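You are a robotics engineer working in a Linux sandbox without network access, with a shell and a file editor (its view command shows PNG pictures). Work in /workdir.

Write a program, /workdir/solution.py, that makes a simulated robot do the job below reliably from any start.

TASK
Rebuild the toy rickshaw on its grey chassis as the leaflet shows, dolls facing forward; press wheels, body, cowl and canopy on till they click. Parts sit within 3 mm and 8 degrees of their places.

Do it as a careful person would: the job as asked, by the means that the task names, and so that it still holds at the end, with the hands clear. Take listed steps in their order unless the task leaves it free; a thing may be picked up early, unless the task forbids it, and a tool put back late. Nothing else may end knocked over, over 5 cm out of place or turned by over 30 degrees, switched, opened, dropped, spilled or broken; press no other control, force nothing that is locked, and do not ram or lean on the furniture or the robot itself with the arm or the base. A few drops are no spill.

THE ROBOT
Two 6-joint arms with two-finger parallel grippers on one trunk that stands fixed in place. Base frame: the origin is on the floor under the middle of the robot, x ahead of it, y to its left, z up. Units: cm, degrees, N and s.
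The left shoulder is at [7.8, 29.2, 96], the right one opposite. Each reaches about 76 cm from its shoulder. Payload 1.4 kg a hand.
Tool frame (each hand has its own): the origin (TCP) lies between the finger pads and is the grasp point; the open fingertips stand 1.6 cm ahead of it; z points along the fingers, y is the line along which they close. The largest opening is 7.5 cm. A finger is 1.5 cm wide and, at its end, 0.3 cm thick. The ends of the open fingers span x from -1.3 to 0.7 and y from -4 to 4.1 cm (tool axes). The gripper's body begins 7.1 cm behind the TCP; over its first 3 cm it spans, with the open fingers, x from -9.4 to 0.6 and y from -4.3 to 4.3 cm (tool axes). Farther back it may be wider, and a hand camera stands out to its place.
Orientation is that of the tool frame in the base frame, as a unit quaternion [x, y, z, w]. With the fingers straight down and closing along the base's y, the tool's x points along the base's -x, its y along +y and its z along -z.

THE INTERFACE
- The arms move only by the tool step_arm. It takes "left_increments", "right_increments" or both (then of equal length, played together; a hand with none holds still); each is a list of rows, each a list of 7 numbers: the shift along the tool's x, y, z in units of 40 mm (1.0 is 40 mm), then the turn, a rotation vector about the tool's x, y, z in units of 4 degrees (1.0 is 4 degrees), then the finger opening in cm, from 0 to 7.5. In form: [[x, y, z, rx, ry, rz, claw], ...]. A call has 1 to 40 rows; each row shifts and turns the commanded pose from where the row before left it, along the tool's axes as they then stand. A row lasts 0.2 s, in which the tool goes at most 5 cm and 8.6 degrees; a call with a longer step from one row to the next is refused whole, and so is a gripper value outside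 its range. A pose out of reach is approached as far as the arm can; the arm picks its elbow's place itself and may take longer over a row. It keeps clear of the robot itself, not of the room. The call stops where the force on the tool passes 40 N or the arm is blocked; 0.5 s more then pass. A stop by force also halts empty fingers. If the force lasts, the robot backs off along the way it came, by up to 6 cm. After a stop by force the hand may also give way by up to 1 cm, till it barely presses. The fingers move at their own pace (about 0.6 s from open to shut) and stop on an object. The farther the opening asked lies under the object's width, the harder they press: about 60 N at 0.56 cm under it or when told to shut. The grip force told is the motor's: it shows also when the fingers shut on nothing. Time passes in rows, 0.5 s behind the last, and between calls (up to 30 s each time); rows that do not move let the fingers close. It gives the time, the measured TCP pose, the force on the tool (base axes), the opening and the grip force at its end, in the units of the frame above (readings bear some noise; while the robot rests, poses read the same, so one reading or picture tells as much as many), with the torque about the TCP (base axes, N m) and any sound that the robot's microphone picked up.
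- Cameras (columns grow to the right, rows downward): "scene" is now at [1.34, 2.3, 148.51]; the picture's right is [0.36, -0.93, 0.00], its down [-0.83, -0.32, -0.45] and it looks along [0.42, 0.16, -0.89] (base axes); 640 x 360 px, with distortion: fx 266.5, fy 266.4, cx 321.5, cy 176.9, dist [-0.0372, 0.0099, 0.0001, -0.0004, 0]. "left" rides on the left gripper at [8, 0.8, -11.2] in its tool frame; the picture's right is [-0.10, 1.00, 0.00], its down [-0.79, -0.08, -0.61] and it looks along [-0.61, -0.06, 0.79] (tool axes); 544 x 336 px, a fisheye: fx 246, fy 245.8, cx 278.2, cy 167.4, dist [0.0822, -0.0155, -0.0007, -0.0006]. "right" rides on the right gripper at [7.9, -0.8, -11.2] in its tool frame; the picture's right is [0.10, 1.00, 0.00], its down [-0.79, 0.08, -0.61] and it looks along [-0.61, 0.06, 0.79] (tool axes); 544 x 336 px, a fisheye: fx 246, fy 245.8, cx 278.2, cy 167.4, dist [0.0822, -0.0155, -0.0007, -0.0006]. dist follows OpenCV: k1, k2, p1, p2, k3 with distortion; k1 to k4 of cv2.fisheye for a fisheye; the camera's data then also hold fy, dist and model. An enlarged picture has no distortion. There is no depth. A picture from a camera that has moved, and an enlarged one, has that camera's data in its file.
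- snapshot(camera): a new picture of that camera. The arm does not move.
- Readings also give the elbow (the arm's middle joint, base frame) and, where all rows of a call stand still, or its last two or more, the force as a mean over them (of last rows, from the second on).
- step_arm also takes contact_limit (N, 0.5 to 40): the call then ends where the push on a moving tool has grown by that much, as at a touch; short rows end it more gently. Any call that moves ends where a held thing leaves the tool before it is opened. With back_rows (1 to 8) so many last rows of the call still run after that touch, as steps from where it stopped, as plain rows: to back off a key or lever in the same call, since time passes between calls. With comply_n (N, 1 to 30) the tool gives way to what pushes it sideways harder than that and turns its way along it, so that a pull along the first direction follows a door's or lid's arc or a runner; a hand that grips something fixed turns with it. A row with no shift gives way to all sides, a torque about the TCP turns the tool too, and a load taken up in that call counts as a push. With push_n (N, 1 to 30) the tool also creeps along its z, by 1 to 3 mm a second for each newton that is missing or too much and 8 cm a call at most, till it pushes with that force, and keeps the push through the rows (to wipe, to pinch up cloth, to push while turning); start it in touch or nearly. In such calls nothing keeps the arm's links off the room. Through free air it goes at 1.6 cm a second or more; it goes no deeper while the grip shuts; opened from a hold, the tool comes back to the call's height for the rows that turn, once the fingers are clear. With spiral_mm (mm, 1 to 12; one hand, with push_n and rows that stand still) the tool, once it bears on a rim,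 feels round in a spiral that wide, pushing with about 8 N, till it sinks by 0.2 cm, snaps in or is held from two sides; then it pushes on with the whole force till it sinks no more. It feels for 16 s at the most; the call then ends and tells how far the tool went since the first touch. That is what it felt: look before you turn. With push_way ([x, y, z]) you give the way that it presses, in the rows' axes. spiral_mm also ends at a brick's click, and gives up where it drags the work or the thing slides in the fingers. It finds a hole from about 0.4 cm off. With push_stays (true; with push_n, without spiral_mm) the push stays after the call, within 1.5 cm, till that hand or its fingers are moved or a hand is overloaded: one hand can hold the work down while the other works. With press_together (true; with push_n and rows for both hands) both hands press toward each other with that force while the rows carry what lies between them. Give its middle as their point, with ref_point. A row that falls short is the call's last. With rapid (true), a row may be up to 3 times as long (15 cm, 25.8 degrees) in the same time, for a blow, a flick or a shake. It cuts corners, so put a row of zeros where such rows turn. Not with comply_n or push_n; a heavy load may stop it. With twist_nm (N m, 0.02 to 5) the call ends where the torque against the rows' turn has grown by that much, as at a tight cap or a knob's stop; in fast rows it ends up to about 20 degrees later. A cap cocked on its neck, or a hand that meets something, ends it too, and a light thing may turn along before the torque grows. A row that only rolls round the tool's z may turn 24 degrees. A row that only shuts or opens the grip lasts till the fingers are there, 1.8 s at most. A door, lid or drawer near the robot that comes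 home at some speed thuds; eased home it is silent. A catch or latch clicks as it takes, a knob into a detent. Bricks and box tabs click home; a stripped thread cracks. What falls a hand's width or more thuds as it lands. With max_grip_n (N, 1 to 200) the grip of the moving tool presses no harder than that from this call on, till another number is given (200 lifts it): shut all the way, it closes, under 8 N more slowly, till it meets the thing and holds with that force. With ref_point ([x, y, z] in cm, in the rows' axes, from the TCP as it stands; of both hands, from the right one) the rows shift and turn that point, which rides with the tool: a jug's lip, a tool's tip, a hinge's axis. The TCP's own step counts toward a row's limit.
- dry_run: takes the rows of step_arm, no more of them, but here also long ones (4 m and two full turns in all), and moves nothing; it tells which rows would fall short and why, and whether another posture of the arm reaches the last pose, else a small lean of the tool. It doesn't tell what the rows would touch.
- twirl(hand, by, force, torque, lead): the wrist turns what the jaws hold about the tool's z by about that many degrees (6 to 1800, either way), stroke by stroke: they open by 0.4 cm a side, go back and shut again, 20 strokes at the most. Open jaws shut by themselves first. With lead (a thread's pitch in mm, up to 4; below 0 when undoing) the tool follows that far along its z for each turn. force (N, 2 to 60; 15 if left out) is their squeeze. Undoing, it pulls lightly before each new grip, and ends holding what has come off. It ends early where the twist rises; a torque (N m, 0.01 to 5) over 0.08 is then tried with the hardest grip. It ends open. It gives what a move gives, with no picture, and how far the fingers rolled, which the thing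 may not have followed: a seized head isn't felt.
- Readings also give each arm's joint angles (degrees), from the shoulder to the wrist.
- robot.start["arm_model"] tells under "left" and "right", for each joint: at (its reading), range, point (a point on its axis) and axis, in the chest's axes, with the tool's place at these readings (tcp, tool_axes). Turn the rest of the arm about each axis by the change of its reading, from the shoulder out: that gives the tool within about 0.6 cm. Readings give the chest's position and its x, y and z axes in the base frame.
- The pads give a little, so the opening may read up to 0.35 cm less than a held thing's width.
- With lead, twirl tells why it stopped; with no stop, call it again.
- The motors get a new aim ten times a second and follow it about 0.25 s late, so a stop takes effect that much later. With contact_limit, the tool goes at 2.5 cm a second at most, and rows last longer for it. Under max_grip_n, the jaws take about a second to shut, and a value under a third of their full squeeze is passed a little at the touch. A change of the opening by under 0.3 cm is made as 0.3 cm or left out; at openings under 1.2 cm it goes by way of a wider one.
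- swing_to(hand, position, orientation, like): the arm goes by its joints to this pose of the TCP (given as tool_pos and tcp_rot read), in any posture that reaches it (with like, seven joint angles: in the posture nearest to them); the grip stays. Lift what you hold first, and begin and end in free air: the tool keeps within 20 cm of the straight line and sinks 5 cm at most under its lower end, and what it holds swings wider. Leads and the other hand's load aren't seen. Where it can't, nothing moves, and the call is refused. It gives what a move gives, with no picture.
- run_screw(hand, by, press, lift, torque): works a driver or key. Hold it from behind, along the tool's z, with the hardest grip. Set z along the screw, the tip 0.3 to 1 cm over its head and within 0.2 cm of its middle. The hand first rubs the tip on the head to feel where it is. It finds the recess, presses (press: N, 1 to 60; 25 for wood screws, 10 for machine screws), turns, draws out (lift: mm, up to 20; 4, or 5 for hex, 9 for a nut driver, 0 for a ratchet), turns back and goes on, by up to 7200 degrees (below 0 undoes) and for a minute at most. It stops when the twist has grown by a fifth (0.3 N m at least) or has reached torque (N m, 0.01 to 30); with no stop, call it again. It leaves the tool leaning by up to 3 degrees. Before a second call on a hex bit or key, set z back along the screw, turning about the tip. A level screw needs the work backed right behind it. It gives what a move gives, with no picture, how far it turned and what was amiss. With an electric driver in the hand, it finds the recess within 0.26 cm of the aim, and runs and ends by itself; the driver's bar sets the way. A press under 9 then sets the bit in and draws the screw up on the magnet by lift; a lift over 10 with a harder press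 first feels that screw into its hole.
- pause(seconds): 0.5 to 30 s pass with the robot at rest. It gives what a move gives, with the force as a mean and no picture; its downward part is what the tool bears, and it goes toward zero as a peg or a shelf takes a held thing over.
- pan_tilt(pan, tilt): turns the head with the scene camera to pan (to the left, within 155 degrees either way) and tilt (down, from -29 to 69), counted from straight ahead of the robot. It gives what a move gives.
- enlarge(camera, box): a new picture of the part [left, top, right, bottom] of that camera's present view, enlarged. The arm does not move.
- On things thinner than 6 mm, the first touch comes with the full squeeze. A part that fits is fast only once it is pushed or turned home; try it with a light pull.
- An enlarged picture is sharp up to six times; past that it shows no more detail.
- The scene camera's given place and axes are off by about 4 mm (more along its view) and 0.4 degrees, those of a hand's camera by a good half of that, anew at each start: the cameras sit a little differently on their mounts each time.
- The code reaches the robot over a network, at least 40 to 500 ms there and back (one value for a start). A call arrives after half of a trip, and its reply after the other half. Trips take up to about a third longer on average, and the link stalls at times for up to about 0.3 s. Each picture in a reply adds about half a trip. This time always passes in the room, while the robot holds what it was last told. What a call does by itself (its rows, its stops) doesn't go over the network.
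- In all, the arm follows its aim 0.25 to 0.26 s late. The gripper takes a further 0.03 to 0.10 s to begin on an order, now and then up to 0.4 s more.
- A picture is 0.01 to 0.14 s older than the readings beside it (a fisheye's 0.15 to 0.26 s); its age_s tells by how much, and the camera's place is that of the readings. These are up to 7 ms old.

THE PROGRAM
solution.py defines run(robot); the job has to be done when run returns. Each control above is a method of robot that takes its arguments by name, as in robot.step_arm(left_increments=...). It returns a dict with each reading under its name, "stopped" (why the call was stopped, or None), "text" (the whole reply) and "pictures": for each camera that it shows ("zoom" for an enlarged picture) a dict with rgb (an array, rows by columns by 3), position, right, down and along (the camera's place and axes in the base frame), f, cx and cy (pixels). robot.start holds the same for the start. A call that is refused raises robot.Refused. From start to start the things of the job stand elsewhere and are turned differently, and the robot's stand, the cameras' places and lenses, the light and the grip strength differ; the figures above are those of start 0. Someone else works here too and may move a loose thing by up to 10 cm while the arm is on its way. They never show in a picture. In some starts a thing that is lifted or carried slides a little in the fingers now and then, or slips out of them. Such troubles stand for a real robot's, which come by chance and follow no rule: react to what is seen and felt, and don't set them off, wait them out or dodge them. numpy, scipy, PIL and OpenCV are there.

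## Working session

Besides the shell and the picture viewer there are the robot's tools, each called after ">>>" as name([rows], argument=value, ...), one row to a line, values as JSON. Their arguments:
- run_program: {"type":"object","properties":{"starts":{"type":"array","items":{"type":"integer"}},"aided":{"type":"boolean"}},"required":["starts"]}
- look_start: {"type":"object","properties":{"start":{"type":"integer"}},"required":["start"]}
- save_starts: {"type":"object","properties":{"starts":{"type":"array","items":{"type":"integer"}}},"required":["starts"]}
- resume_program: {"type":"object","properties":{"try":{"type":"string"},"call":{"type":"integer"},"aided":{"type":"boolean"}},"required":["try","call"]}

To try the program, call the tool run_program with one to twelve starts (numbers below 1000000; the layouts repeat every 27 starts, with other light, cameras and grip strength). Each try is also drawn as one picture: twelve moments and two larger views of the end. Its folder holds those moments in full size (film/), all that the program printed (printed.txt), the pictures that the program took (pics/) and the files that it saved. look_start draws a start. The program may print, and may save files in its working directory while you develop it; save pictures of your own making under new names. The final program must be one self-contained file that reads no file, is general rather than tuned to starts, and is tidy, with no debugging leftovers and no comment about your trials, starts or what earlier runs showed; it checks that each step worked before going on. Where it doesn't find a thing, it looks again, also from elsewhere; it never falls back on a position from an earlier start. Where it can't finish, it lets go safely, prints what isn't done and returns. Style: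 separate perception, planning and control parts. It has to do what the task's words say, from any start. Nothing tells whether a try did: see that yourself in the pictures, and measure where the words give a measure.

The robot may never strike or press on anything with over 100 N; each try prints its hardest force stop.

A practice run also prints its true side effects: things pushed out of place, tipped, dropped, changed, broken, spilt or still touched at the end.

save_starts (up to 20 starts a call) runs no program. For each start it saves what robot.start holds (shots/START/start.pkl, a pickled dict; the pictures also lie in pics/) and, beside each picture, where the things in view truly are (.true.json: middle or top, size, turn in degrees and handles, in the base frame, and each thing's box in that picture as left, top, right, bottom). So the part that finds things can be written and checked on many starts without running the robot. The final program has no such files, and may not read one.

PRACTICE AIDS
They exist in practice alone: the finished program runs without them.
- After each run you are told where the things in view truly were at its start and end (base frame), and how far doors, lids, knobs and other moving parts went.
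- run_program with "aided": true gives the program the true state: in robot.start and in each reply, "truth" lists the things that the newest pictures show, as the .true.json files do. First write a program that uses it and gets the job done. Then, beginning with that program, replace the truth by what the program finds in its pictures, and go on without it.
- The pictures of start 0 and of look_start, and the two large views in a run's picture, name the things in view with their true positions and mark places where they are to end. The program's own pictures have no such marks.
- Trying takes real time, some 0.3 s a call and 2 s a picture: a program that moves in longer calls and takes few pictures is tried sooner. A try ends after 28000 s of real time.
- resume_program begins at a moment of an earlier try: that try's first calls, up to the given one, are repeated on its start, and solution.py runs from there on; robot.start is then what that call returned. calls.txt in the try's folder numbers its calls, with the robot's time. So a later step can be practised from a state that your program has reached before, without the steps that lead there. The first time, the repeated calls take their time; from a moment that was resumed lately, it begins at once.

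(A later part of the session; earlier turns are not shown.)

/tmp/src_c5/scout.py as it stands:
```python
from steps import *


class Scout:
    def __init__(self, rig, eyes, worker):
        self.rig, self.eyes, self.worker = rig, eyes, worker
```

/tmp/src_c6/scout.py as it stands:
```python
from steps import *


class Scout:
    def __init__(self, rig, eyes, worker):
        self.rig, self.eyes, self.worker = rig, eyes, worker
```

```bash
cd /workdir && sed -n '/^class Scout/,$p' src/scout.py
```

```text
class Scout:
    """Chooses where the hands look, till everything is found."""

    def __init__(self, rig, eyes, worker):
        self.rig, self.eyes, self.worker = rig, eyes, worker
        for name, shape in (("leaflet", LEAFLET), ("tray", TRAY), ("tray", TRAY), ("block", BLOCK)):
            Thing(rig, name, shape)
        self.looks = []

    @property
    def lost(self):
        return [thing for thing in self.rig.things if not thing.found and thing.shape is not BLOCK]

    def survey(self):
        """Finds the things and the table's extent. Both hands look at the middle, so that they agree on it."""
        rig = self.rig
        self.search()
        found = [thing for thing in rig.things if thing.found and thing.shape is not LEAFLET]
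        if not found:
            raise Trouble("nothing is found on the table")
        brinks = []
        for hand in rig.hands:
            points = np.vstack([apply(thing.local, thing.shape.corners) for thing in found])
            middle = np.r_[(points.min(0) + points.max(0))[:2] / 2 - (4, 0), rig.level]
            finder = self.look(hand, middle, lambda sights: 12 * (1 + sights[:, 2]))
            brinks.append(finder and Overview(hand.picture(), *finder.expected()).brink(points))
        rig.ground, rig.fences = bounds(rig, points, [brink for brink in brinks if brink is not None])
        self.search()

    def search(self, thorough=False):
        """Looks where lost things are likeliest, from ever other sides; if thorough, at the whole table."""
        rig, unseen = self.rig, np.ones(GROUND.shape[:2])
        for tray in [thing for thing in rig.things if thing.shape is TRAY]:
            if any(thing.parent and norm(thing.middle - tray.middle) < 17 for thing in self.lost):
                tray.found = False
        sought = set(self.lost)
        for count in range(10):
            wanted = [thing for thing in self.lost if thing.shape.pinches or count < 5]
            if not wanted and not (thorough and np.mean(unseen[rig.ground > 0]) > 0.25 and count < 5):
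                self.confirm()
                wanted = [thing for thing in self.lost if thing.shape.pinches]
                if not wanted:
                    break
            ground = np.dstack([GROUND, np.full(unseen.shape, rig.level + 1)])
            screens = self.screens()
            odds = unseen * lying_odds(rig, wanted, ground, screens)
            point = ground[np.unravel_index(gaussian_filter(odds, 7, mode="constant").argmax(), odds.shape)]
            lots = np.random.default_rng(0).uniform(size=odds.shape)
            nearby = odds * np.exp(-(norm(ground - point) / 12) ** 2) * lots
            spots = ground.reshape(-1, 3)[np.argsort(-nearby, None)[:24]]
            for hand in self.hands_for(point):
                finder = self.look(hand, point,
                                   lambda sights: 12 * (1 + sights[:, 2]) + 8 * hidden(spots, sights, screens))
                if finder:
                    unseen[finder.view.shows(apply(inv(hand.camera.pose), ground), 25)] *= 0.05
                    break
            unseen[norm(ground - point) < 10] *= 0.7
            sought.update(self.lost)
        for thing in sought:
            if thing.found:
                settle(rig, thing)
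            for part in thing.members[1:] if not thing.found else ():
                part.found = False

    def rummage(self, vehicle, things):
        """Seeks lost things on the vehicle and against it, in pictures from some sides."""
        views = []
        for hand in self.rig.hands * 2 if things else ():
            self.get_ready(hand, vehicle.middle)
            if self.view_anew(hand, vehicle.middle, lambda sights: 10 * (sights[:, 2] + 0.87) ** 2, (23, 27, 32)):
                picture = hand.picture(vehicle.middle, 10)
                if self.eyes.take_in(picture, hand, vehicle):
                    views.append((picture, inv(hand.camera.pose) @ vehicle.pose, self.eyes.others(hand, None)))
        for thing in sorted(things, key=lambda thing: -thing.shape.reach) if views[1:] else ():
            bearers = [(part.shape, inv(vehicle.pose) @ part.pose) for part in vehicle.members]
            stray = find_stray(views, thing.shape, bearers)
            if stray:
                thing.place(vehicle, *stray)
                thing.found = thing.sure = True
                for _, at, known in views:
                    known.append((thing.shape, at @ thing.local))

    def confirm(self):
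        """Looks from near and from the side at the things that might lie otherwise than they seemed to."""
        for thing in [thing for thing in self.rig.things if thing.shape.pinches] * 2:
            if thing.found and not thing.sure:
                self.look_closer(thing)
        for thing in self.rig.things:
            thing.sure = True

    def look_closer(self, thing):
        points, screens = thing.surface, self.screens(thing)
        lengthwise = thing.pose[:3, np.argmax(thing.shape.high - thing.shape.low)]

        def wish(sights):
            return (12 * (sights[:, 2] + 0.6) ** 2 + 2 * (sights @ lengthwise) ** 2
                    + 10 * hidden(points, sights, screens))

        for hand in self.hands_for(thing.middle):
            if self.look(hand, thing.middle, wish, thing.shape.reach + np.array([20, 25, 31])):
                break

    def screens(self, but=None):
        return [(thing.shape, thing.pose) for thing in self.rig.scenery
                if isinstance(thing, Thing) and not thing.holder and thing is not but]

    def hands_for(self, point):
        return sorted(self.rig.hands, key=lambda hand: norm((point - hand.chain.base)[:2]) + 25 * bool(hand.load))

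    def look(self, hand, point, wish, distances=FAR_VIEWS):
        """Looks at a point from a new side and goes through what is seen; gives None if the hand can't get there."""
        self.get_ready(hand, point)
        if not self.view_anew(hand, point, wish, distances):
            return None
        finder = Finder(self.eyes, hand, point)
        finder.go_through()
        return finder

    def get_ready(self, hand, point):
        """Clears the room over a point for a hand, and shuts its fingers so that they hide less."""
        column = np.array([(*point[:2], point[2] + height, 12) for height in (10, 25, 40)])
        for each in self.rig.hands:
            self.worker.rise(each)
        if gap_between(Room(hand).mate, column) < 4:
            self.worker.make_way(self.rig.other(hand), column)
        hand.claw = 0

    def view_anew(self, hand, point, wish, distances=NEAR_VIEWS):
        """Brings a hand to a sight of a point that is unlike the latest ones; tells whether it could."""
        def staleness(sights):
            return sum(3 * np.exp(-(norm(point - earlier) / 10) ** 2 - (angle_to(sights, sight) / 22) ** 2)
                       for earlier, sight in self.looks[-8:])

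        arrived = self.worker.view(hand, point, lambda sights: wish(sights) + staleness(sights), distances)
        if arrived:
            self.looks.append((point, unit(point - hand.camera.pose[:3, 3])))
        return arrived

    def peer(self, hand, thing):
        """Brings a hand to a new and open sight of a thing from near; tells whether it could."""
        points, screens = thing.surface, self.screens(thing)
        self.worker.rise(hand)
        return self.view_anew(hand, thing.middle,
                              lambda sights: 6 * (sights[:, 2] + 0.5) ** 2 + 10 * hidden(points, sights, screens))

    def face(self, doll):
        """Finds which way a doll faces: from its sides, and best from its front."""
        merits, spins = 0, turn("z", np.arange(0, 360, 4))
        hand, screens = self.hands_for(doll.middle)[0], self.screens(doll)

        def wish(sights):
            from_behind = count * (sights @ doll.pose[:3, 0])
            return 12 * (sights[:, 2] + 0.45) ** 2 + 12 * hidden(head[None], sights, screens) + 3 * from_behind

        self.get_ready(hand, doll.middle)
        for count in range(3):
            head = apply(doll.pose, HEAD)
            if not self.view_anew(hand, head, wish):
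                continue
            picture = hand.picture(doll.middle, 4)
            doll.loosen(spread(0, (0, 0, 15)))
            if not self.eyes.take_in(picture, hand, doll):
                doll.found = False
                raise Trouble(f"the {doll.name} is not where it was")
            poses = inv(hand.camera.pose) @ doll.pose @ spins
            merits += facing(picture, doll.shape, poses, self.eyes.others(hand, doll))
            doll.reframe(spins[merits.argmax()])
            merits = np.roll(merits, -merits.argmax())
            doll.loosen(spread(0, (0, 0, 5)))
            self.eyes.take_in(picture, hand, doll)
            if count and self.looks[-1][1] @ doll.pose[:3, 0] < -0.4:
                break
```

```bash
cd /workdir && (OMP_NUM_THREADS=1 python exp/fake.py q 17 18 & OMP_NUM_THREADS=1 python exp/fake.py q 19 20; wait) | cut -c1-150; python exp/build.py /workdir/solution.py | grep -v " top$"; cp solution.py /tmp/built_075.py; rm -rf /tmp/src_075; cp -r src /tmp/src_075; python -c "import solution; print('ok')"
```

```text
The rickshaw is built.
19 [38. -1.] -180 mem 275 cpu 64 sim 421 calls 233 pics 115 tR:chassis tL:wheel tL:wheel pR:chassis tR:chassis tL:wheel tL:wheel pR:chassis tL:body tR
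The rickshaw is built.
17 [37. 16.] 0 mem 254 cpu 70 sim 468 calls 267 pics 121 tL:chassis pL:chassis tR:chassis tL:wheel tL:wheel pR:chassis tR:chassis tL:wheel tL:wheel pR
The rickshaw is built.
18 [33. 11.] 160 mem 274 cpu 56 sim 457 calls 250 pics 118 tL:chassis pL:chassis tR:chassis tL:wheel tL:wheel pR:chassis tR:chassis tL:wheel tL:wheel 
The rickshaw is built.
20 [45. 21.] -20 mem 319 cpu 89 sim 577 calls 328 pics 133 tL:chassis pL:chassis tR:chassis tL:wheel tL:wheel pR:chassis tR:chassis tL:wheel tL:wheel 
3564 lines 120
unused []
ok
```

>>> run_program(starts=[22,23,24,25,26], aided=false)

```text
start 22: the program ran to its end; ended at 1288 s after 720 calls; force stops 0; side effects: none; picture: runs/075_start22/film.png
truly, at the start (base frame, cm): rickshaw chassis middle [49.0, 1.5, 75.0], turned -173.0 degrees; rear bench middle [54.5, 34.9, 76.4], turned -92.0 degrees; passenger doll middle [54.3, 26.9, 76.4], turned -92.0 degrees; driver seat middle [41.7, -9.7, 76.0], turned -91.0 degrees; driver doll middle [37.1, -34.8, 76.4], turned -1.0 degrees; handlebar middle [59.8, -26.7, 75.3], turned 156.0 degrees; toy suitcase middle [41.5, -30.8, 75.2], turned -91.0 degrees; rickshaw wheel middle [44.9, 46.8, 74.9], turned -92.0 degrees; rickshaw wheel middle [44.7, 39.8, 74.9], turned -92.0 degrees; rickshaw wheel middle [44.5, 32.8, 74.9], turned -92.0 degrees; rickshaw wheel middle [44.2, 25.8, 74.9], turned -92.0 degrees; rear body middle [54.9, 44.6, 76.0], turned -92.0 degrees; front cowl middle [51.9, -11.1, 75.7], turned -91.0 degrees; rickshaw canopy middle [51.7, -26.7, 77.6], turned -91.0 degrees; white parts tray middle [46.8, -20.9, 74.8], turned -91.0 degrees; cream parts tray middle [50.4, 36.1, 74.7], turned -92.0 degrees
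truly, at the end (base frame, cm): rickshaw chassis middle [40.1, 4.1, 76.0], turned -180.0 degrees; rear bench middle [45.7, 4.1, 79.1], turned -179.0 degrees; passenger doll middle [45.4, 4.1, 80.4], turned -178.0 degrees; driver seat middle [39.0, 4.2, 77.8], turned -180.0 degrees; driver doll middle [38.8, 4.2, 80.2], turned 180.0 degrees; handlebar middle [36.7, 4.1, 79.4], turned 180.0 degrees; toy suitcase middle [43.2, 4.1, 85.3], turned -180.0 degrees; rickshaw wheel middle [33.1, 5.1, 75.7], turned 0.0 degrees; rickshaw wheel middle [33.1, 3.1, 75.7], turned 0.0 degrees; rickshaw wheel middle [44.9, 7.2, 75.7], turned -180.0 degrees; rickshaw wheel middle [44.9, 1.1, 75.7], turned 180.0 degrees; rear body middle [44.3, 4.1, 77.8], turned -180.0 degrees; front cowl middle [34.6, 4.1, 77.6], turned -179.0 degrees; rickshaw canopy middle [41.5, 4.1, 82.1], turned -180.0 degrees; cream parts tray middle [50.2, 36.0, 74.7], turned -92.0 degrees; white parts tray middle [46.8, -20.9, 74.8], turned -91.0 degrees
The rickshaw is built.

start 23: the program ran to its end; ended at 1194 s after 774 calls; force stops 0; side effects: none; picture: runs/075_start23/film.png
truly, at the start (base frame, cm): rickshaw chassis middle [43.3, 11.1, 75.0], turned -28.0 degrees; rear bench middle [51.9, 44.1, 76.4], turned -87.0 degrees; passenger doll middle [52.4, 36.1, 76.4], turned -87.0 degrees; driver seat middle [42.2, -3.4, 76.0], turned -88.0 degrees; driver doll middle [50.8, -10.2, 76.4], turned -32.0 degrees; handlebar middle [41.7, -14.5, 75.7], turned 11.0 degrees; toy suitcase middle [40.4, -9.1, 75.2], turned -46.0 degrees; rickshaw wheel middle [41.4, 55.0, 74.9], turned -87.0 degrees; rickshaw wheel middle [41.7, 48.0, 74.9], turned -87.0 degrees; rickshaw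 wheel middle [42.1, 41.0, 74.9], turned -87.0 degrees; rickshaw wheel middle [42.5, 34.0, 74.9], turned -87.0 degrees; rear body middle [51.4, 53.7, 76.0], turned -87.0 degrees; front cowl middle [52.4, -4.4, 75.7], turned -88.0 degrees; rickshaw canopy middle [52.9, -20.0, 77.6], turned -88.0 degrees; cream parts tray middle [47.7, 44.8, 74.7], turned -87.0 degrees; white parts tray middle [47.7, -14.4, 74.8], turned -88.0 degrees
truly, at the end (base frame, cm): rickshaw chassis middle [39.3, 9.3, 76.0], turned 3.0 degrees; rear bench middle [33.7, 9.1, 79.1], turned 3.0 degrees; passenger doll middle [34.0, 9.1, 80.4], turned 2.0 degrees; driver seat middle [40.4, 9.4, 77.8], turned 3.0 degrees; driver doll middle [40.5, 9.4, 80.2], turned 3.0 degrees; handlebar middle [42.8, 9.5, 79.4], turned 2.0 degrees; toy suitcase middle [36.2, 9.1, 85.3], turned 3.0 degrees; rickshaw wheel middle [46.4, 8.7, 75.7], turned -177.0 degrees; rickshaw wheel middle [46.3, 10.6, 75.7], turned 3.0 degrees; rickshaw wheel middle [34.7, 6.0, 75.7], turned 3.0 degrees; rickshaw wheel middle [34.4, 12.1, 75.7], turned 3.0 degrees; rear body middle [35.1, 9.1, 77.8], turned 3.0 degrees; front cowl middle [44.8, 9.5, 77.6], turned 2.0 degrees; rickshaw canopy middle [37.9, 9.2, 82.1], turned 3.0 degrees; cream parts tray middle [47.7, 44.8, 74.7], turned -87.0 degrees; white parts tray middle [47.7, -14.4, 74.8], turned -88.0 degrees
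Trying to mount the seat: the seat is not where it was
The rickshaw is built.

start 24: the program ran to its end; ended at 1363 s after 872 calls; force stops 0; side effects: none; picture: runs/075_start24/film.png
truly, at the start (base frame, cm): rickshaw chassis middle [39.0, 4.9, 75.0], turned -65.0 degrees; rear bench middle [55.4, 32.5, 76.4], turned -90.0 degrees; passenger doll middle [55.5, 24.5, 76.4], turned -90.0 degrees; driver seat middle [41.6, -10.1, 76.0], turned -87.0 degrees; driver doll middle [54.7, -34.7, 76.4], turned 177.0 degrees; handlebar middle [40.7, -19.9, 75.7], turned 33.0 degrees; toy suitcase middle [55.7, -28.5, 75.2], turned 59.0 degrees; rickshaw wheel middle [45.4, 44.0, 74.9], turned -90.0 degrees; rickshaw wheel middle [45.4, 37.0, 74.9], turned -90.0 degrees; rickshaw wheel middle [45.4, 30.0, 74.9], turned -90.0 degrees; rickshaw wheel middle [45.5, 23.0, 74.9], turned -90.0 degrees; rear body middle [55.4, 42.1, 76.0], turned -90.0 degrees; front cowl middle [51.8, -10.9, 75.7], turned -87.0 degrees; rickshaw canopy middle [54.1, -18.5, 77.5], turned 9.0 degrees; cream parts tray middle [51.2, 33.5, 74.7], turned -90.0 degrees; white parts tray middle [47.4, -21.0, 74.8], turned -87.0 degrees
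truly, at the end (base frame, cm): rickshaw chassis middle [40.5, 3.7, 76.0], turned -178.0 degrees; rear bench middle [46.2, 3.9, 79.1], turned -178.0 degrees; passenger doll middle [45.8, 3.9, 80.4], turned -179.0 degrees; driver seat middle [39.4, 3.6, 77.8], turned -178.0 degrees; driver doll middle [39.3, 3.6, 80.2], turned -178.0 degrees; handlebar middle [37.0, 3.6, 79.4], turned 2.0 degrees; toy suitcase middle [43.5, 3.8, 85.3], turned 1.0 degrees; rickshaw wheel middle [33.4, 4.4, 75.7], turned 177.0 degrees; rickshaw wheel middle [33.5, 2.5, 75.7], turned 2.0 degrees; rickshaw wheel middle [45.1, 7.0, 75.7], turned -178.0 degrees; rickshaw wheel middle [45.3, 0.8, 75.7], turned 2.0 degrees; rear body middle [44.6, 3.9, 77.8], turned -178.0 degrees; front cowl middle [35.0, 3.5, 77.6], turned -178.0 degrees; rickshaw canopy middle [41.8, 3.8, 82.1], turned -179.0 degrees; cream parts tray middle [51.2, 33.5, 74.7], turned -90.0 degrees; white parts tray middle [47.4, -21.0, 74.8], turned -87.0 degrees
Trying to mount wheel 1: the chassis is not where it was
Trying to mount the passenger: the passenger is not seen at its place
Trying to mount the canopy: the canopy meets something on its way down
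The rickshaw is built.

start 25: the program ran to its end; ended at 1182 s after 762 calls; force stops 0; side effects: none; picture: runs/075_start25/film.png
truly, at the start (base frame, cm): rickshaw chassis middle [54.1, 7.7, 75.0], turned -176.0 degrees; rear bench middle [55.6, 30.4, 76.4], turned -84.0 degrees; passenger doll middle [56.5, 22.4, 76.4], turned -84.0 degrees; driver seat middle [41.3, -16.9, 76.0], turned -90.0 degrees; driver doll middle [42.0, -35.3, 76.4], turned 17.0 degrees; toy suitcase middle [43.0, -40.5, 75.2], turned 45.0 degrees; rickshaw wheel middle [44.4, 40.7, 74.9], turned -84.0 degrees; rickshaw wheel middle [45.2, 33.7, 74.9], turned -84.0 degrees; rickshaw wheel middle [46.0, 26.8, 74.9], turned -84.0 degrees; rickshaw wheel middle [46.7, 19.8, 74.9], turned -84.0 degrees; rear body middle [54.6, 39.9, 76.0], turned -84.0 degrees; front cowl middle [51.5, -18.2, 75.7], turned -90.0 degrees; rickshaw canopy middle [53.8, -26.2, 77.5], turned 3.0 degrees; white parts tray middle [46.6, -28.1, 74.8], turned -90.0 degrees; cream parts tray middle [51.3, 30.9, 74.7], turned -84.0 degrees
truly, at the end (base frame, cm): rickshaw chassis middle [41.1, 2.0, 76.0], turned -37.0 degrees; rear bench middle [36.6, 5.4, 79.1], turned -38.0 degrees; passenger doll middle [36.8, 5.2, 80.4], turned -37.0 degrees; driver seat middle [42.0, 1.3, 77.8], turned -37.0 degrees; driver doll middle [42.0, 1.2, 80.2], turned -35.0 degrees; handlebar middle [43.8, -0.1, 79.3], turned 143.0 degrees; toy suitcase middle [38.6, 3.8, 85.3], turned 143.0 degrees; rickshaw wheel middle [46.1, -3.0, 75.7], turned 143.0 degrees; rickshaw wheel middle [47.3, -1.5, 75.7], turned 143.0 degrees; rickshaw wheel middle [35.4, 2.4, 75.7], turned -37.0 degrees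; rickshaw wheel middle [39.1, 7.3, 75.7], turned 143.0 degrees; rear body middle [37.7, 4.5, 77.8], turned -37.0 degrees; front cowl middle [45.5, -1.3, 77.5], turned -37.0 degrees; rickshaw canopy middle [40.0, 2.8, 82.1], turned -37.0 degrees; white parts tray middle [46.6, -28.1, 74.8], turned -90.0 degrees; cream parts tray middle [51.3, 30.9, 74.7], turned -84.0 degrees
Trying to mount wheel 1: the chassis slipped out of the right hand
The rickshaw is built.

start 26: the program ran to its end; ended at 1666 s after 980 calls; force stops 0; side effects: none; picture: runs/075_start26/film.png
truly, at the start (base frame, cm): rickshaw chassis middle [48.3, -3.9, 75.0], turned 162.0 degrees; rear bench middle [58.0, 32.1, 76.4], turned -82.0 degrees; passenger doll middle [59.0, 24.2, 76.4], turned -82.0 degrees; driver seat middle [48.5, -15.8, 76.0], turned -90.0 degrees; driver doll middle [44.9, -23.0, 76.4], turned -13.0 degrees; handlebar middle [43.9, -41.4, 75.7], turned 115.0 degrees; toy suitcase middle [51.9, -35.6, 75.2], turned 31.0 degrees; rickshaw wheel middle [46.6, 42.2, 74.9], turned -82.0 degrees; rickshaw wheel middle [47.5, 35.2, 74.9], turned -82.0 degrees; rickshaw wheel middle [48.4, 28.3, 74.9], turned -82.0 degrees; rickshaw wheel middle [49.3, 21.3, 74.9], turned -82.0 degrees; rear body middle [56.7, 41.6, 76.0], turned -82.0 degrees; front cowl middle [58.7, -17.1, 75.7], turned -90.0 degrees; rickshaw canopy middle [61.3, -25.6, 77.5], turned -7.0 degrees; white parts tray middle [53.7, -26.9, 74.8], turned -90.0 degrees; cream parts tray middle [53.7, 32.5, 74.7], turned -82.0 degrees
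truly, at the end (base frame, cm): rickshaw chassis middle [46.2, 2.1, 76.0], turned -177.0 degrees; rear bench middle [51.9, 2.4, 79.1], turned -178.0 degrees; passenger doll middle [51.5, 2.4, 80.4], turned -175.0 degrees; driver seat middle [45.2, 2.0, 77.8], turned -177.0 degrees; driver doll middle [45.0, 1.9, 80.2], turned -177.0 degrees; handlebar middle [42.8, 1.9, 79.4], turned -177.0 degrees; toy suitcase middle [49.3, 2.2, 85.3], turned 3.0 degrees; rickshaw wheel middle [39.1, 2.7, 75.7], turned -177.0 degrees; rickshaw wheel middle [39.2, 0.7, 75.7], turned 3.0 degrees; rickshaw wheel middle [50.8, 5.4, 75.7], turned 4.0 degrees; rickshaw wheel middle [51.1, -0.7, 75.7], turned -178.0 degrees; rear body middle [50.4, 2.3, 77.8], turned -177.0 degrees; front cowl middle [40.7, 1.8, 77.6], turned -176.0 degrees; rickshaw canopy middle [47.6, 2.2, 82.1], turned -178.0 degrees; white parts tray middle [53.7, -26.9, 74.8], turned -90.0 degrees; cream parts tray middle [53.7, 32.5, 74.7], turned -82.0 degrees
The rickshaw is built.
```

```bash
cd /workdir; python exp/pc.py 073_21 2 900 41 48; sed -n '1,/^class Scout/p' src/scout.py; sed -n '/def traces/,/^    def [a-su-z]/p' src/spot.py; grep -n "TRAY\b\|^BLOCK\|^UNSEEN" -A2 src/parts.py
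```

```text
2 211 211
import functools
import numpy as np
from scipy.ndimage import gaussian_filter
from geo import *
from spot import *
from stray import *
from steps import *


class Finder:
    """Goes through one overview of a hand: checks the known things in it and seeks the lost ones."""

    def __init__(self, eyes, hand, point):
        self.rig, self.eyes, self.hand = eyes.rig, eyes, hand
        self.view = Overview(hand.picture(point, 0.62 * norm(point - hand.camera.pose[:3, 3])), *self.expected())

    def expected(self, but=()):
        """The table, and the things whose places are well known, as the camera should see them."""
        seen = inv(self.hand.camera.pose)
        known = [(thing.shape, seen @ thing.pose) for thing in self.rig.scenery
                 if thing not in but and self.vagueness(thing) < 0.6 + thing.shape.reach / 20]
        return seen @ self.rig.table.pose, known

    def vagueness(self, thing):
        return np.sqrt(np.linalg.eigvalsh(self.rig.belief.doubt(self.hand.camera, thing)[:3, :3])[-1])

    def go_through(self):
        loose = sorted((thing for thing in self.rig.things if not thing.holder and thing.shape.lines is None),
                       key=lambda thing: -thing.shape.reach)
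        traced = self.trace(LEAFLET, np.arange(-40, 41, 4), 0.32), self.trace(TRAY, np.arange(0, 180, 5), 0.32)
        for thing in loose:
            if thing.found and thing.parent is self.rig.table:
                self.check(thing)
        for index, thing in enumerate(loose):
            if not thing.found and all(other.found for other in loose[:index] if other.shape is thing.shape):
                self.seek(thing)
        if not traced[1]:
            self.trace(TRAY, np.arange(0, 180, 5), 0.32)
        self.view.update(*self.expected())

    def trace(self, shape, headings, least):
        """Finds the leaflet or the trays; tells whether one was seen."""
        rig, camera, left = self.rig, self.hand.camera, [thing for thing in self.rig.things if thing.shape is shape]
        self.view.update(*self.expected(left))
        taken, traces = [], self.view.traces(shape, headings)
        for (merit, t), (next_best, _) in zip(traces, traces[1:]):
            twice = any(norm((t - other)[:3, 3]) < 22 for other in taken)
            if merit + 0.6 * (merit - next_best) < least or twice or not left:
                continue
            taken.append(t)
            thing = min(left, key=lambda thing: norm((thing.pose - camera.pose @ t)[:3, 3]) if thing.found else 22)
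            left.remove(thing)
            t = shape.nearest_alike(t, inv(camera.pose) @ thing.pose)
            noise = np.sqrt(0.5 / merit) * np.array([(0.3, 0.3, 0.5), (1.5, 1.5, 1)])
            if thing.found and rig.belief.surprise(camera, thing, t, *noise) < 5:
                rig.belief.tell(camera, thing, t, *noise)
            elif not thing.found or merit > 1.2 * least:
                self.enter(thing, t, spread(*noise))
                settle(rig, thing)
        return bool(taken)

    def enter(self, thing, t, covariance):
        thing.place(self.hand.camera, t, covariance)
        thing.attach(self.rig.table)
        thing.found = True

    def is_near(self, thing, points):
        """Which points on the table may be where a thing was last seen."""
        return norm((points - apply(thing.local, thing.shape.middle))[:, :2]) < 1.5 + 3 * self.vagueness(thing)

    def twins(self, thing):
        return [other for other in self.rig.things if other.shape is thing.shape and other is not thing and other.found
                and not other.holder]

    def check(self, thing):
        """Measures a thing that is in sight. If it is not clearly where it should be, it is recognised anew."""
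        camera, belief = self.hand.camera, self.rig.belief
        self.view.update(*self.expected(thing.members))
        if not self.in_sight(thing.shape, inv(camera.pose) @ thing.pose, 0.8):
            return
        picture = self.vagueness(thing) < 0.6 and self.hand.picture(thing.middle, thing.shape.reach + 2)
        clear = thing.sure and picture and self.eyes.fit(picture, self.hand, thing).agreement > 0.85
        anew = not clear and (picture or not self.twins(thing))
        fit = anew and self.recognise(thing, functools.partial(self.is_near, thing))
        if fit:
            fit.pose = thing.shape.nearest_alike(fit.pose, inv(camera.pose) @ thing.pose)
            if belief.surprise(camera, thing, fit.pose, 0.4, (4, 4, 90 if thing.shape.round else 4)) < 4:
                thing.sure |= fit.sure
            elif (fit.sure or not thing.sure
                  or fit.merit > 0.72 and self.eyes.fit(fit.picture, self.hand, thing).agreement < fit.agreement - 0.1):
                return self.take_in(thing, fit)
            else:
                fit = None
        if picture:
            doubted = not (thing.sure or fit) and self.eyes.fit(picture, self.hand, thing).agreement < 0.75
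            thing.found = not doubted and self.eyes.take_in(picture, self.hand, thing) is not False
        elif fit:
            thing.loosen(spread(0, (0, 0, 90 * thing.shape.round)))
            belief.absorb(camera, thing, fit)

    def seek(self, thing):
        def likely(points):
            taken = [self.is_near(twin, points) for twin in self.twins(thing)]
            return (distances_out(self.rig, points).min(0) < 70) & (points[:, 0] > 15) & ~np.any(taken, 0)

        self.view.update(*self.expected())
        fit = self.recognise(thing, likely)
        if fit:
            self.take_in(thing, fit)

    def take_in(self, thing, fit):
        self.enter(thing, fit.pose, spread(2, 20))
        self.rig.belief.absorb(self.hand.camera, thing, fit)
        thing.sure = fit.sure
        settle(self.rig, thing)

    def in_sight(self, shape, t, share):
        points, lens = apply(t, shape.skin[:, :3]), self.hand.lens
        return np.mean(self.view.shows(points) & lens.inside(lens.pixels(points))) > share

    def recognise(self, thing, likely):
        """Enlarges the places that look most like a thing with all that sits on it; gives the fit that proves it."""
        shape = thing.shape.joined((part.shape, inv(thing.pose) @ part.pose) for part in thing.members[1:])
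        view, camera, fits = self.view, self.hand.camera, []
        places = [view.guesses(shape, ray) for ray in view.spots(shape, likely, 8)]
        places = [guesses for guesses in places if guesses[0][0] > 0.27 and self.in_sight(shape, guesses[0][1], 0.6)]
        for guesses in sorted(places, key=lambda guesses: -guesses[0][0])[:3]:
            picture = self.hand.picture(apply(camera.pose @ guesses[0][1], shape.middle), shape.reach + 2)
            fits.append(view.proof(picture, shape, guesses, self.rig.belief.doubt(camera, self.rig.table)))
            if fits[-1] and fits[-1].merit > 0.78:
                break
        return max(filter(None, fits), key=lambda fit: fit.merit, default=None)


def settle(rig, thing):
    """Takes in that a thing lies flat on the table or in a tray, if it looks so."""
    trays = [tray for tray in rig.things if tray.shape is TRAY and tray.found]
    beyond = min((np.max(np.abs(apply(inv(tray.pose) @ thing.pose, thing.shape.corners)[:, :2]) - TRAY.high[:2], 1)
                  for tray in trays), key=np.min, default=np.ones(1))
    if thing.shape.lines is not None or beyond.min() > 0 and len(trays) == 2:
        height, cm, degrees = 0, 0.03, 0.5
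    elif beyond.max() < 0:
        height, cm, degrees = TRAY_FLOOR, 0.03, 0.5
    else:
        height, cm, degrees = TRAY_FLOOR / 2 + 0.4 * (beyond.min() < 0), 0.35, 3
    foot, steadiness = max(((thing.free_spin() @ inv(rest), steadiness) for rest, steadiness in thing.shape.rests),
                           key=lambda entry: (thing.local @ entry[0])[2, 2])
    now, degrees = thing.local @ foot, max(degrees, 4 * (5 < steadiness < 10))
    flat = shift(*now[:2, 3], height) @ turn("z", heading(now[:3, 0]))
    surprise = rig.belief.surprise(rig.table, thing, flat, (30, 30, 0.15 + cm), (1 + degrees, 1 + degrees, 90), foot)
    if thing.shape.lines is not None or surprise < 3.5:
        rig.belief.tell(rig.table, thing, flat, (30, 30, cm), (degrees, degrees, 90), foot)


class Scout:
    def traces(self, shape, headings):
        """The poses in which a standing shape's lines and prints suit the picture best, with the share that is seen."""
        sign, points, tangents = shape.lines
        layers = [*self.ridges(sign),
                  *(np.float32(resemblance(self.tones, [COLOURS[colour]])[..., 0]) for colour, _ in shape.prints)]

        def scores(poses, slack):
            reach = slack * self.scale
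            maps = np.array([cv2.GaussianBlur(swollen(layer, reach), (0, 0), 0.5 + 0.3 * reach) for layer in layers])

            def support(here, layer):
                pixels = np.clip(self.picture.pixels(here) + 0.5, 0, self.picture.size - 1).astype(int)
                return np.mean((maps[layer, pixels[..., 1], pixels[..., 0]] - 0.12 - 0.1 * slack) * self.shows(here), 1)

            for batch in np.array_split(poses.astype(np.float32), 1 + len(poses) // 800):
                here, there = (apply(batch, p) for p in (points, points + 0.3 * tangents))
                ways = np.rint(heading(self.picture.pixels(there) - self.picture.pixels(here)) / 22.5).astype(int) % 8
                printed = sum(support(apply(batch, spots), 8 + n) / 3 for n, (_, spots) in enumerate(shape.prints))
                yield support(here, ways) + printed

        spots = np.stack(np.meshgrid(np.arange(30, 95, 1.5), np.arange(-50, 70, 1.5), 0), -1).reshape(-1, 3)
        poses = (self.table @ pose(spots)[self.picture.inside(self.picture.pixels(apply(self.table, spots)))][:, None]
                 @ turn("z", headings)).reshape(-1, 4, 4)
        merit, best = np.concatenate(list(scores(poses, 0.9))), []
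        while len(best) < 4 and np.isfinite(merit).any():
            best.append(poses[merit.argmax()])
            merit[apart(poses, best[-1]) < 4] = -np.inf
        best = np.reshape(best, (-1, 4, 4))
        for slack, width in ((0.45, 1), (0.2, 0.5), (0.1, 0.25), (0, 0.12), (0, 0.05)) if len(best) else ():
            twists = SCATTER[:500] * width * [0.7, 0.7, 0.5, 0.02, 0.02, 0.04]
            poses = best[:, None] @ pose(twists[:, :3], rot(twists[:, 3:]))
            merit = np.concatenate(list(scores(poses.reshape(-1, 4, 4), slack))).reshape(len(best), -1)
            best = poses[np.arange(len(best)), merit.argmax(1)]
        return sorted(zip(merit.max(-1, initial=0), best), key=lambda entry: -entry[0]) if len(best) else []

    def brink(self, points):
117:BLOCK = Shape([box(0.9, 0.9, (0, 1.2), "wood")], alike=4)
118-PAGE = shift(z=0.2) @ turn("y", 30)
119-LEAFLET = Shape([slab([(0, 0), (19.3, 0), (15.1, 26.5), (0, 0.2)], 21, "paper")], spacing=1.0, lines=drawn(
--
128:TRAY = Shape([
129-    box(15.4, 10.9, (0, TRAY_FLOOR), "clear", trust=0), *mirrored(box(15.5, (10.6, 11), (0, 1.55), "table")),
130-    box((15.1, 15.5), 11, (0, 1.55), "table"), box((-15.5, -15.1), 11, (0, 1.55), "table")],
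--
135:UNSEEN = Shape([box((20, 120), 100, (0, 12), "black", trust=0), box((52, 120), 100, (0, 30), "black", trust=0),
136-                *mirrored(box((0, 120), (58, 100), (0, 80), "black", trust=0))])
137-WALL = Shape([box((0, 60), 150, (0, 80), "black", trust=0)])
```

View /tmp/a.png

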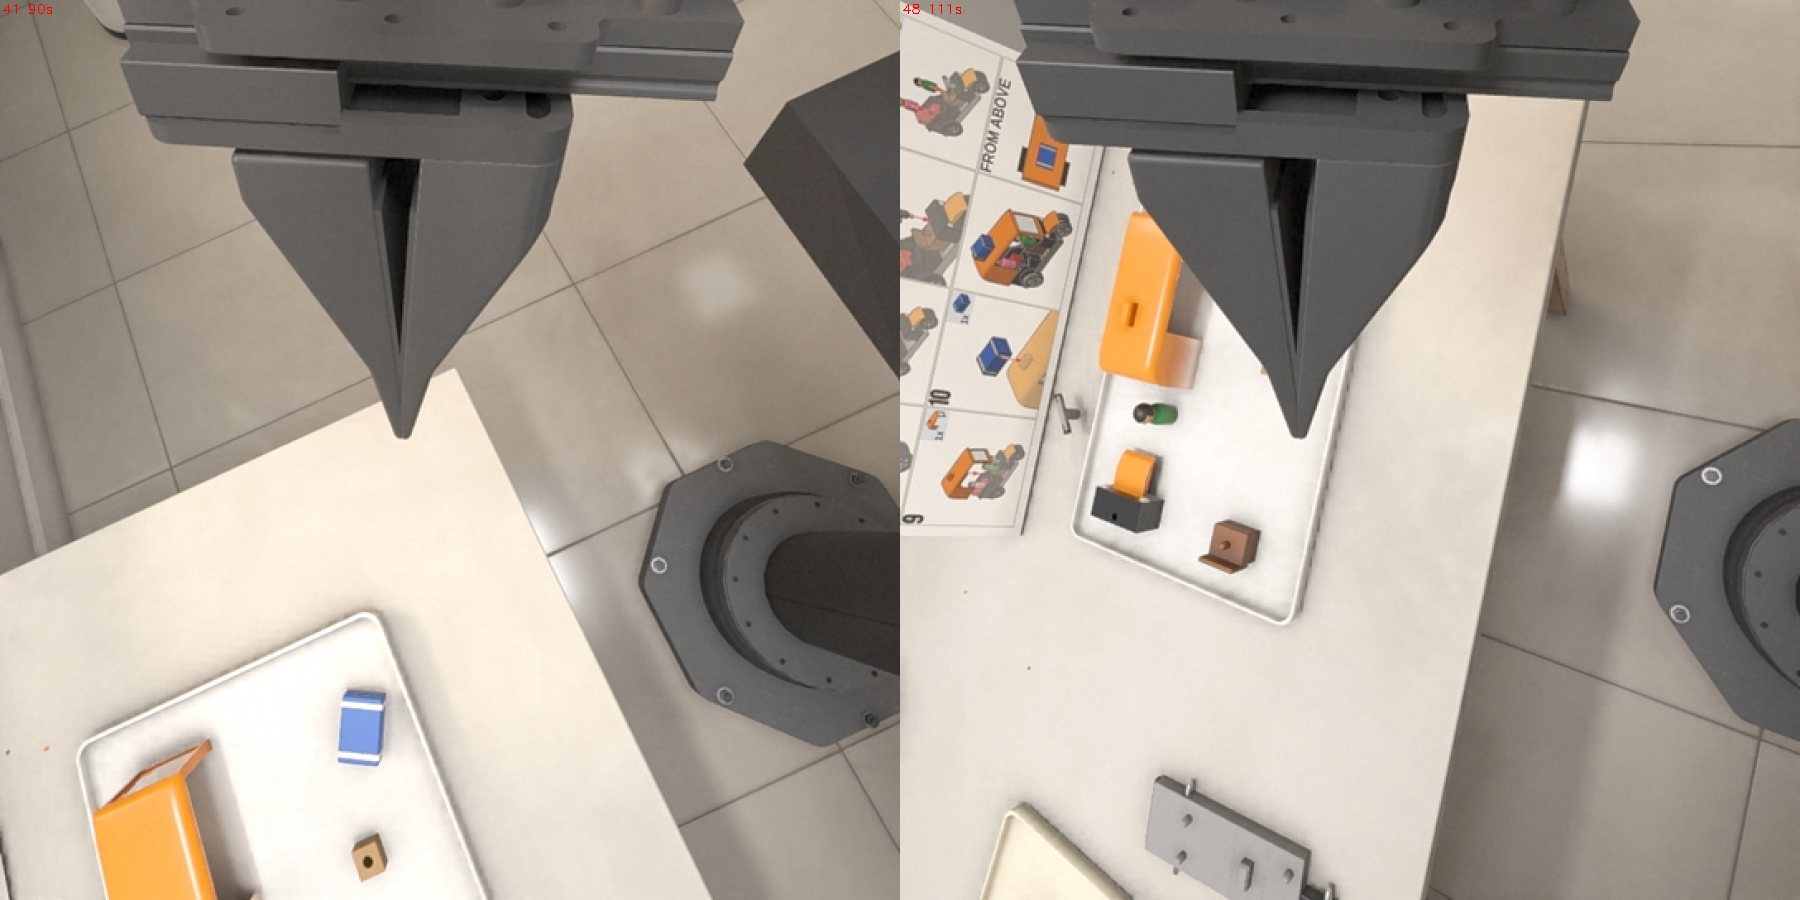

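>>> save_starts(starts=[22,23,24,25,26])

```text
shots/22: start.pkl, pics/000_scene.true.json, pics/000_right.true.json, pics/000_left.true.json
shots/23: start.pkl, pics/000_scene.true.json, pics/000_right.true.json, pics/000_left.true.json
shots/24: start.pkl, pics/000_scene.true.json, pics/000_right.true.json, pics/000_left.true.json
shots/25: start.pkl, pics/000_scene.true.json, pics/000_right.true.json, pics/000_left.true.json
shots/26: start.pkl, pics/000_scene.true.json, pics/000_right.true.json, pics/000_left.true.json
```

```bash
cd /workdir && cmp solution.py /tmp/built_075.py && echo same && diff -rq src /tmp/src_075; ls; wc -l src/*.py solution.py; cat /tmp/p2.py
```

```text
same
exp
old
pics
runs
shots
solution.py
src
start0
   171 src/belief.py
   112 src/eyes.py
   117 src/geo.py
   366 src/job.py
    82 src/kin.py
   152 src/parts.py
   546 src/plan.py
   248 src/rig.py
   326 src/scout.py
   192 src/shapes.py
   281 src/spot.py
   555 src/steps.py
   113 src/stray.py
   289 src/vision.py
  3563 solution.py
  7113 total
import sys; sys.argv=['x']; sys.path.insert(0,'/workdir/exp')
from fake import *
robot,job=fake_job(21)
rig=job.rig
print(robot.start['chest position'],robot.start['chest axes'])
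for h in rig.hands: print(h.side,h.chain.base,h.chain.shoulder,np.abs(h.chain.links),h.chain.wrist_in_tool,h.chain.limits.tolist())
for t in layout(21): print(t['name'],np.round(t['centre'],1),t['yaw'],t['tilt'],np.round(distances_out(rig,np.array(t['centre'])),1))
for n in 'cowl','seat','bench','handlebar','driver','passenger','canopy','suitcase':
    print(n); why(job,job.parts[n])
```

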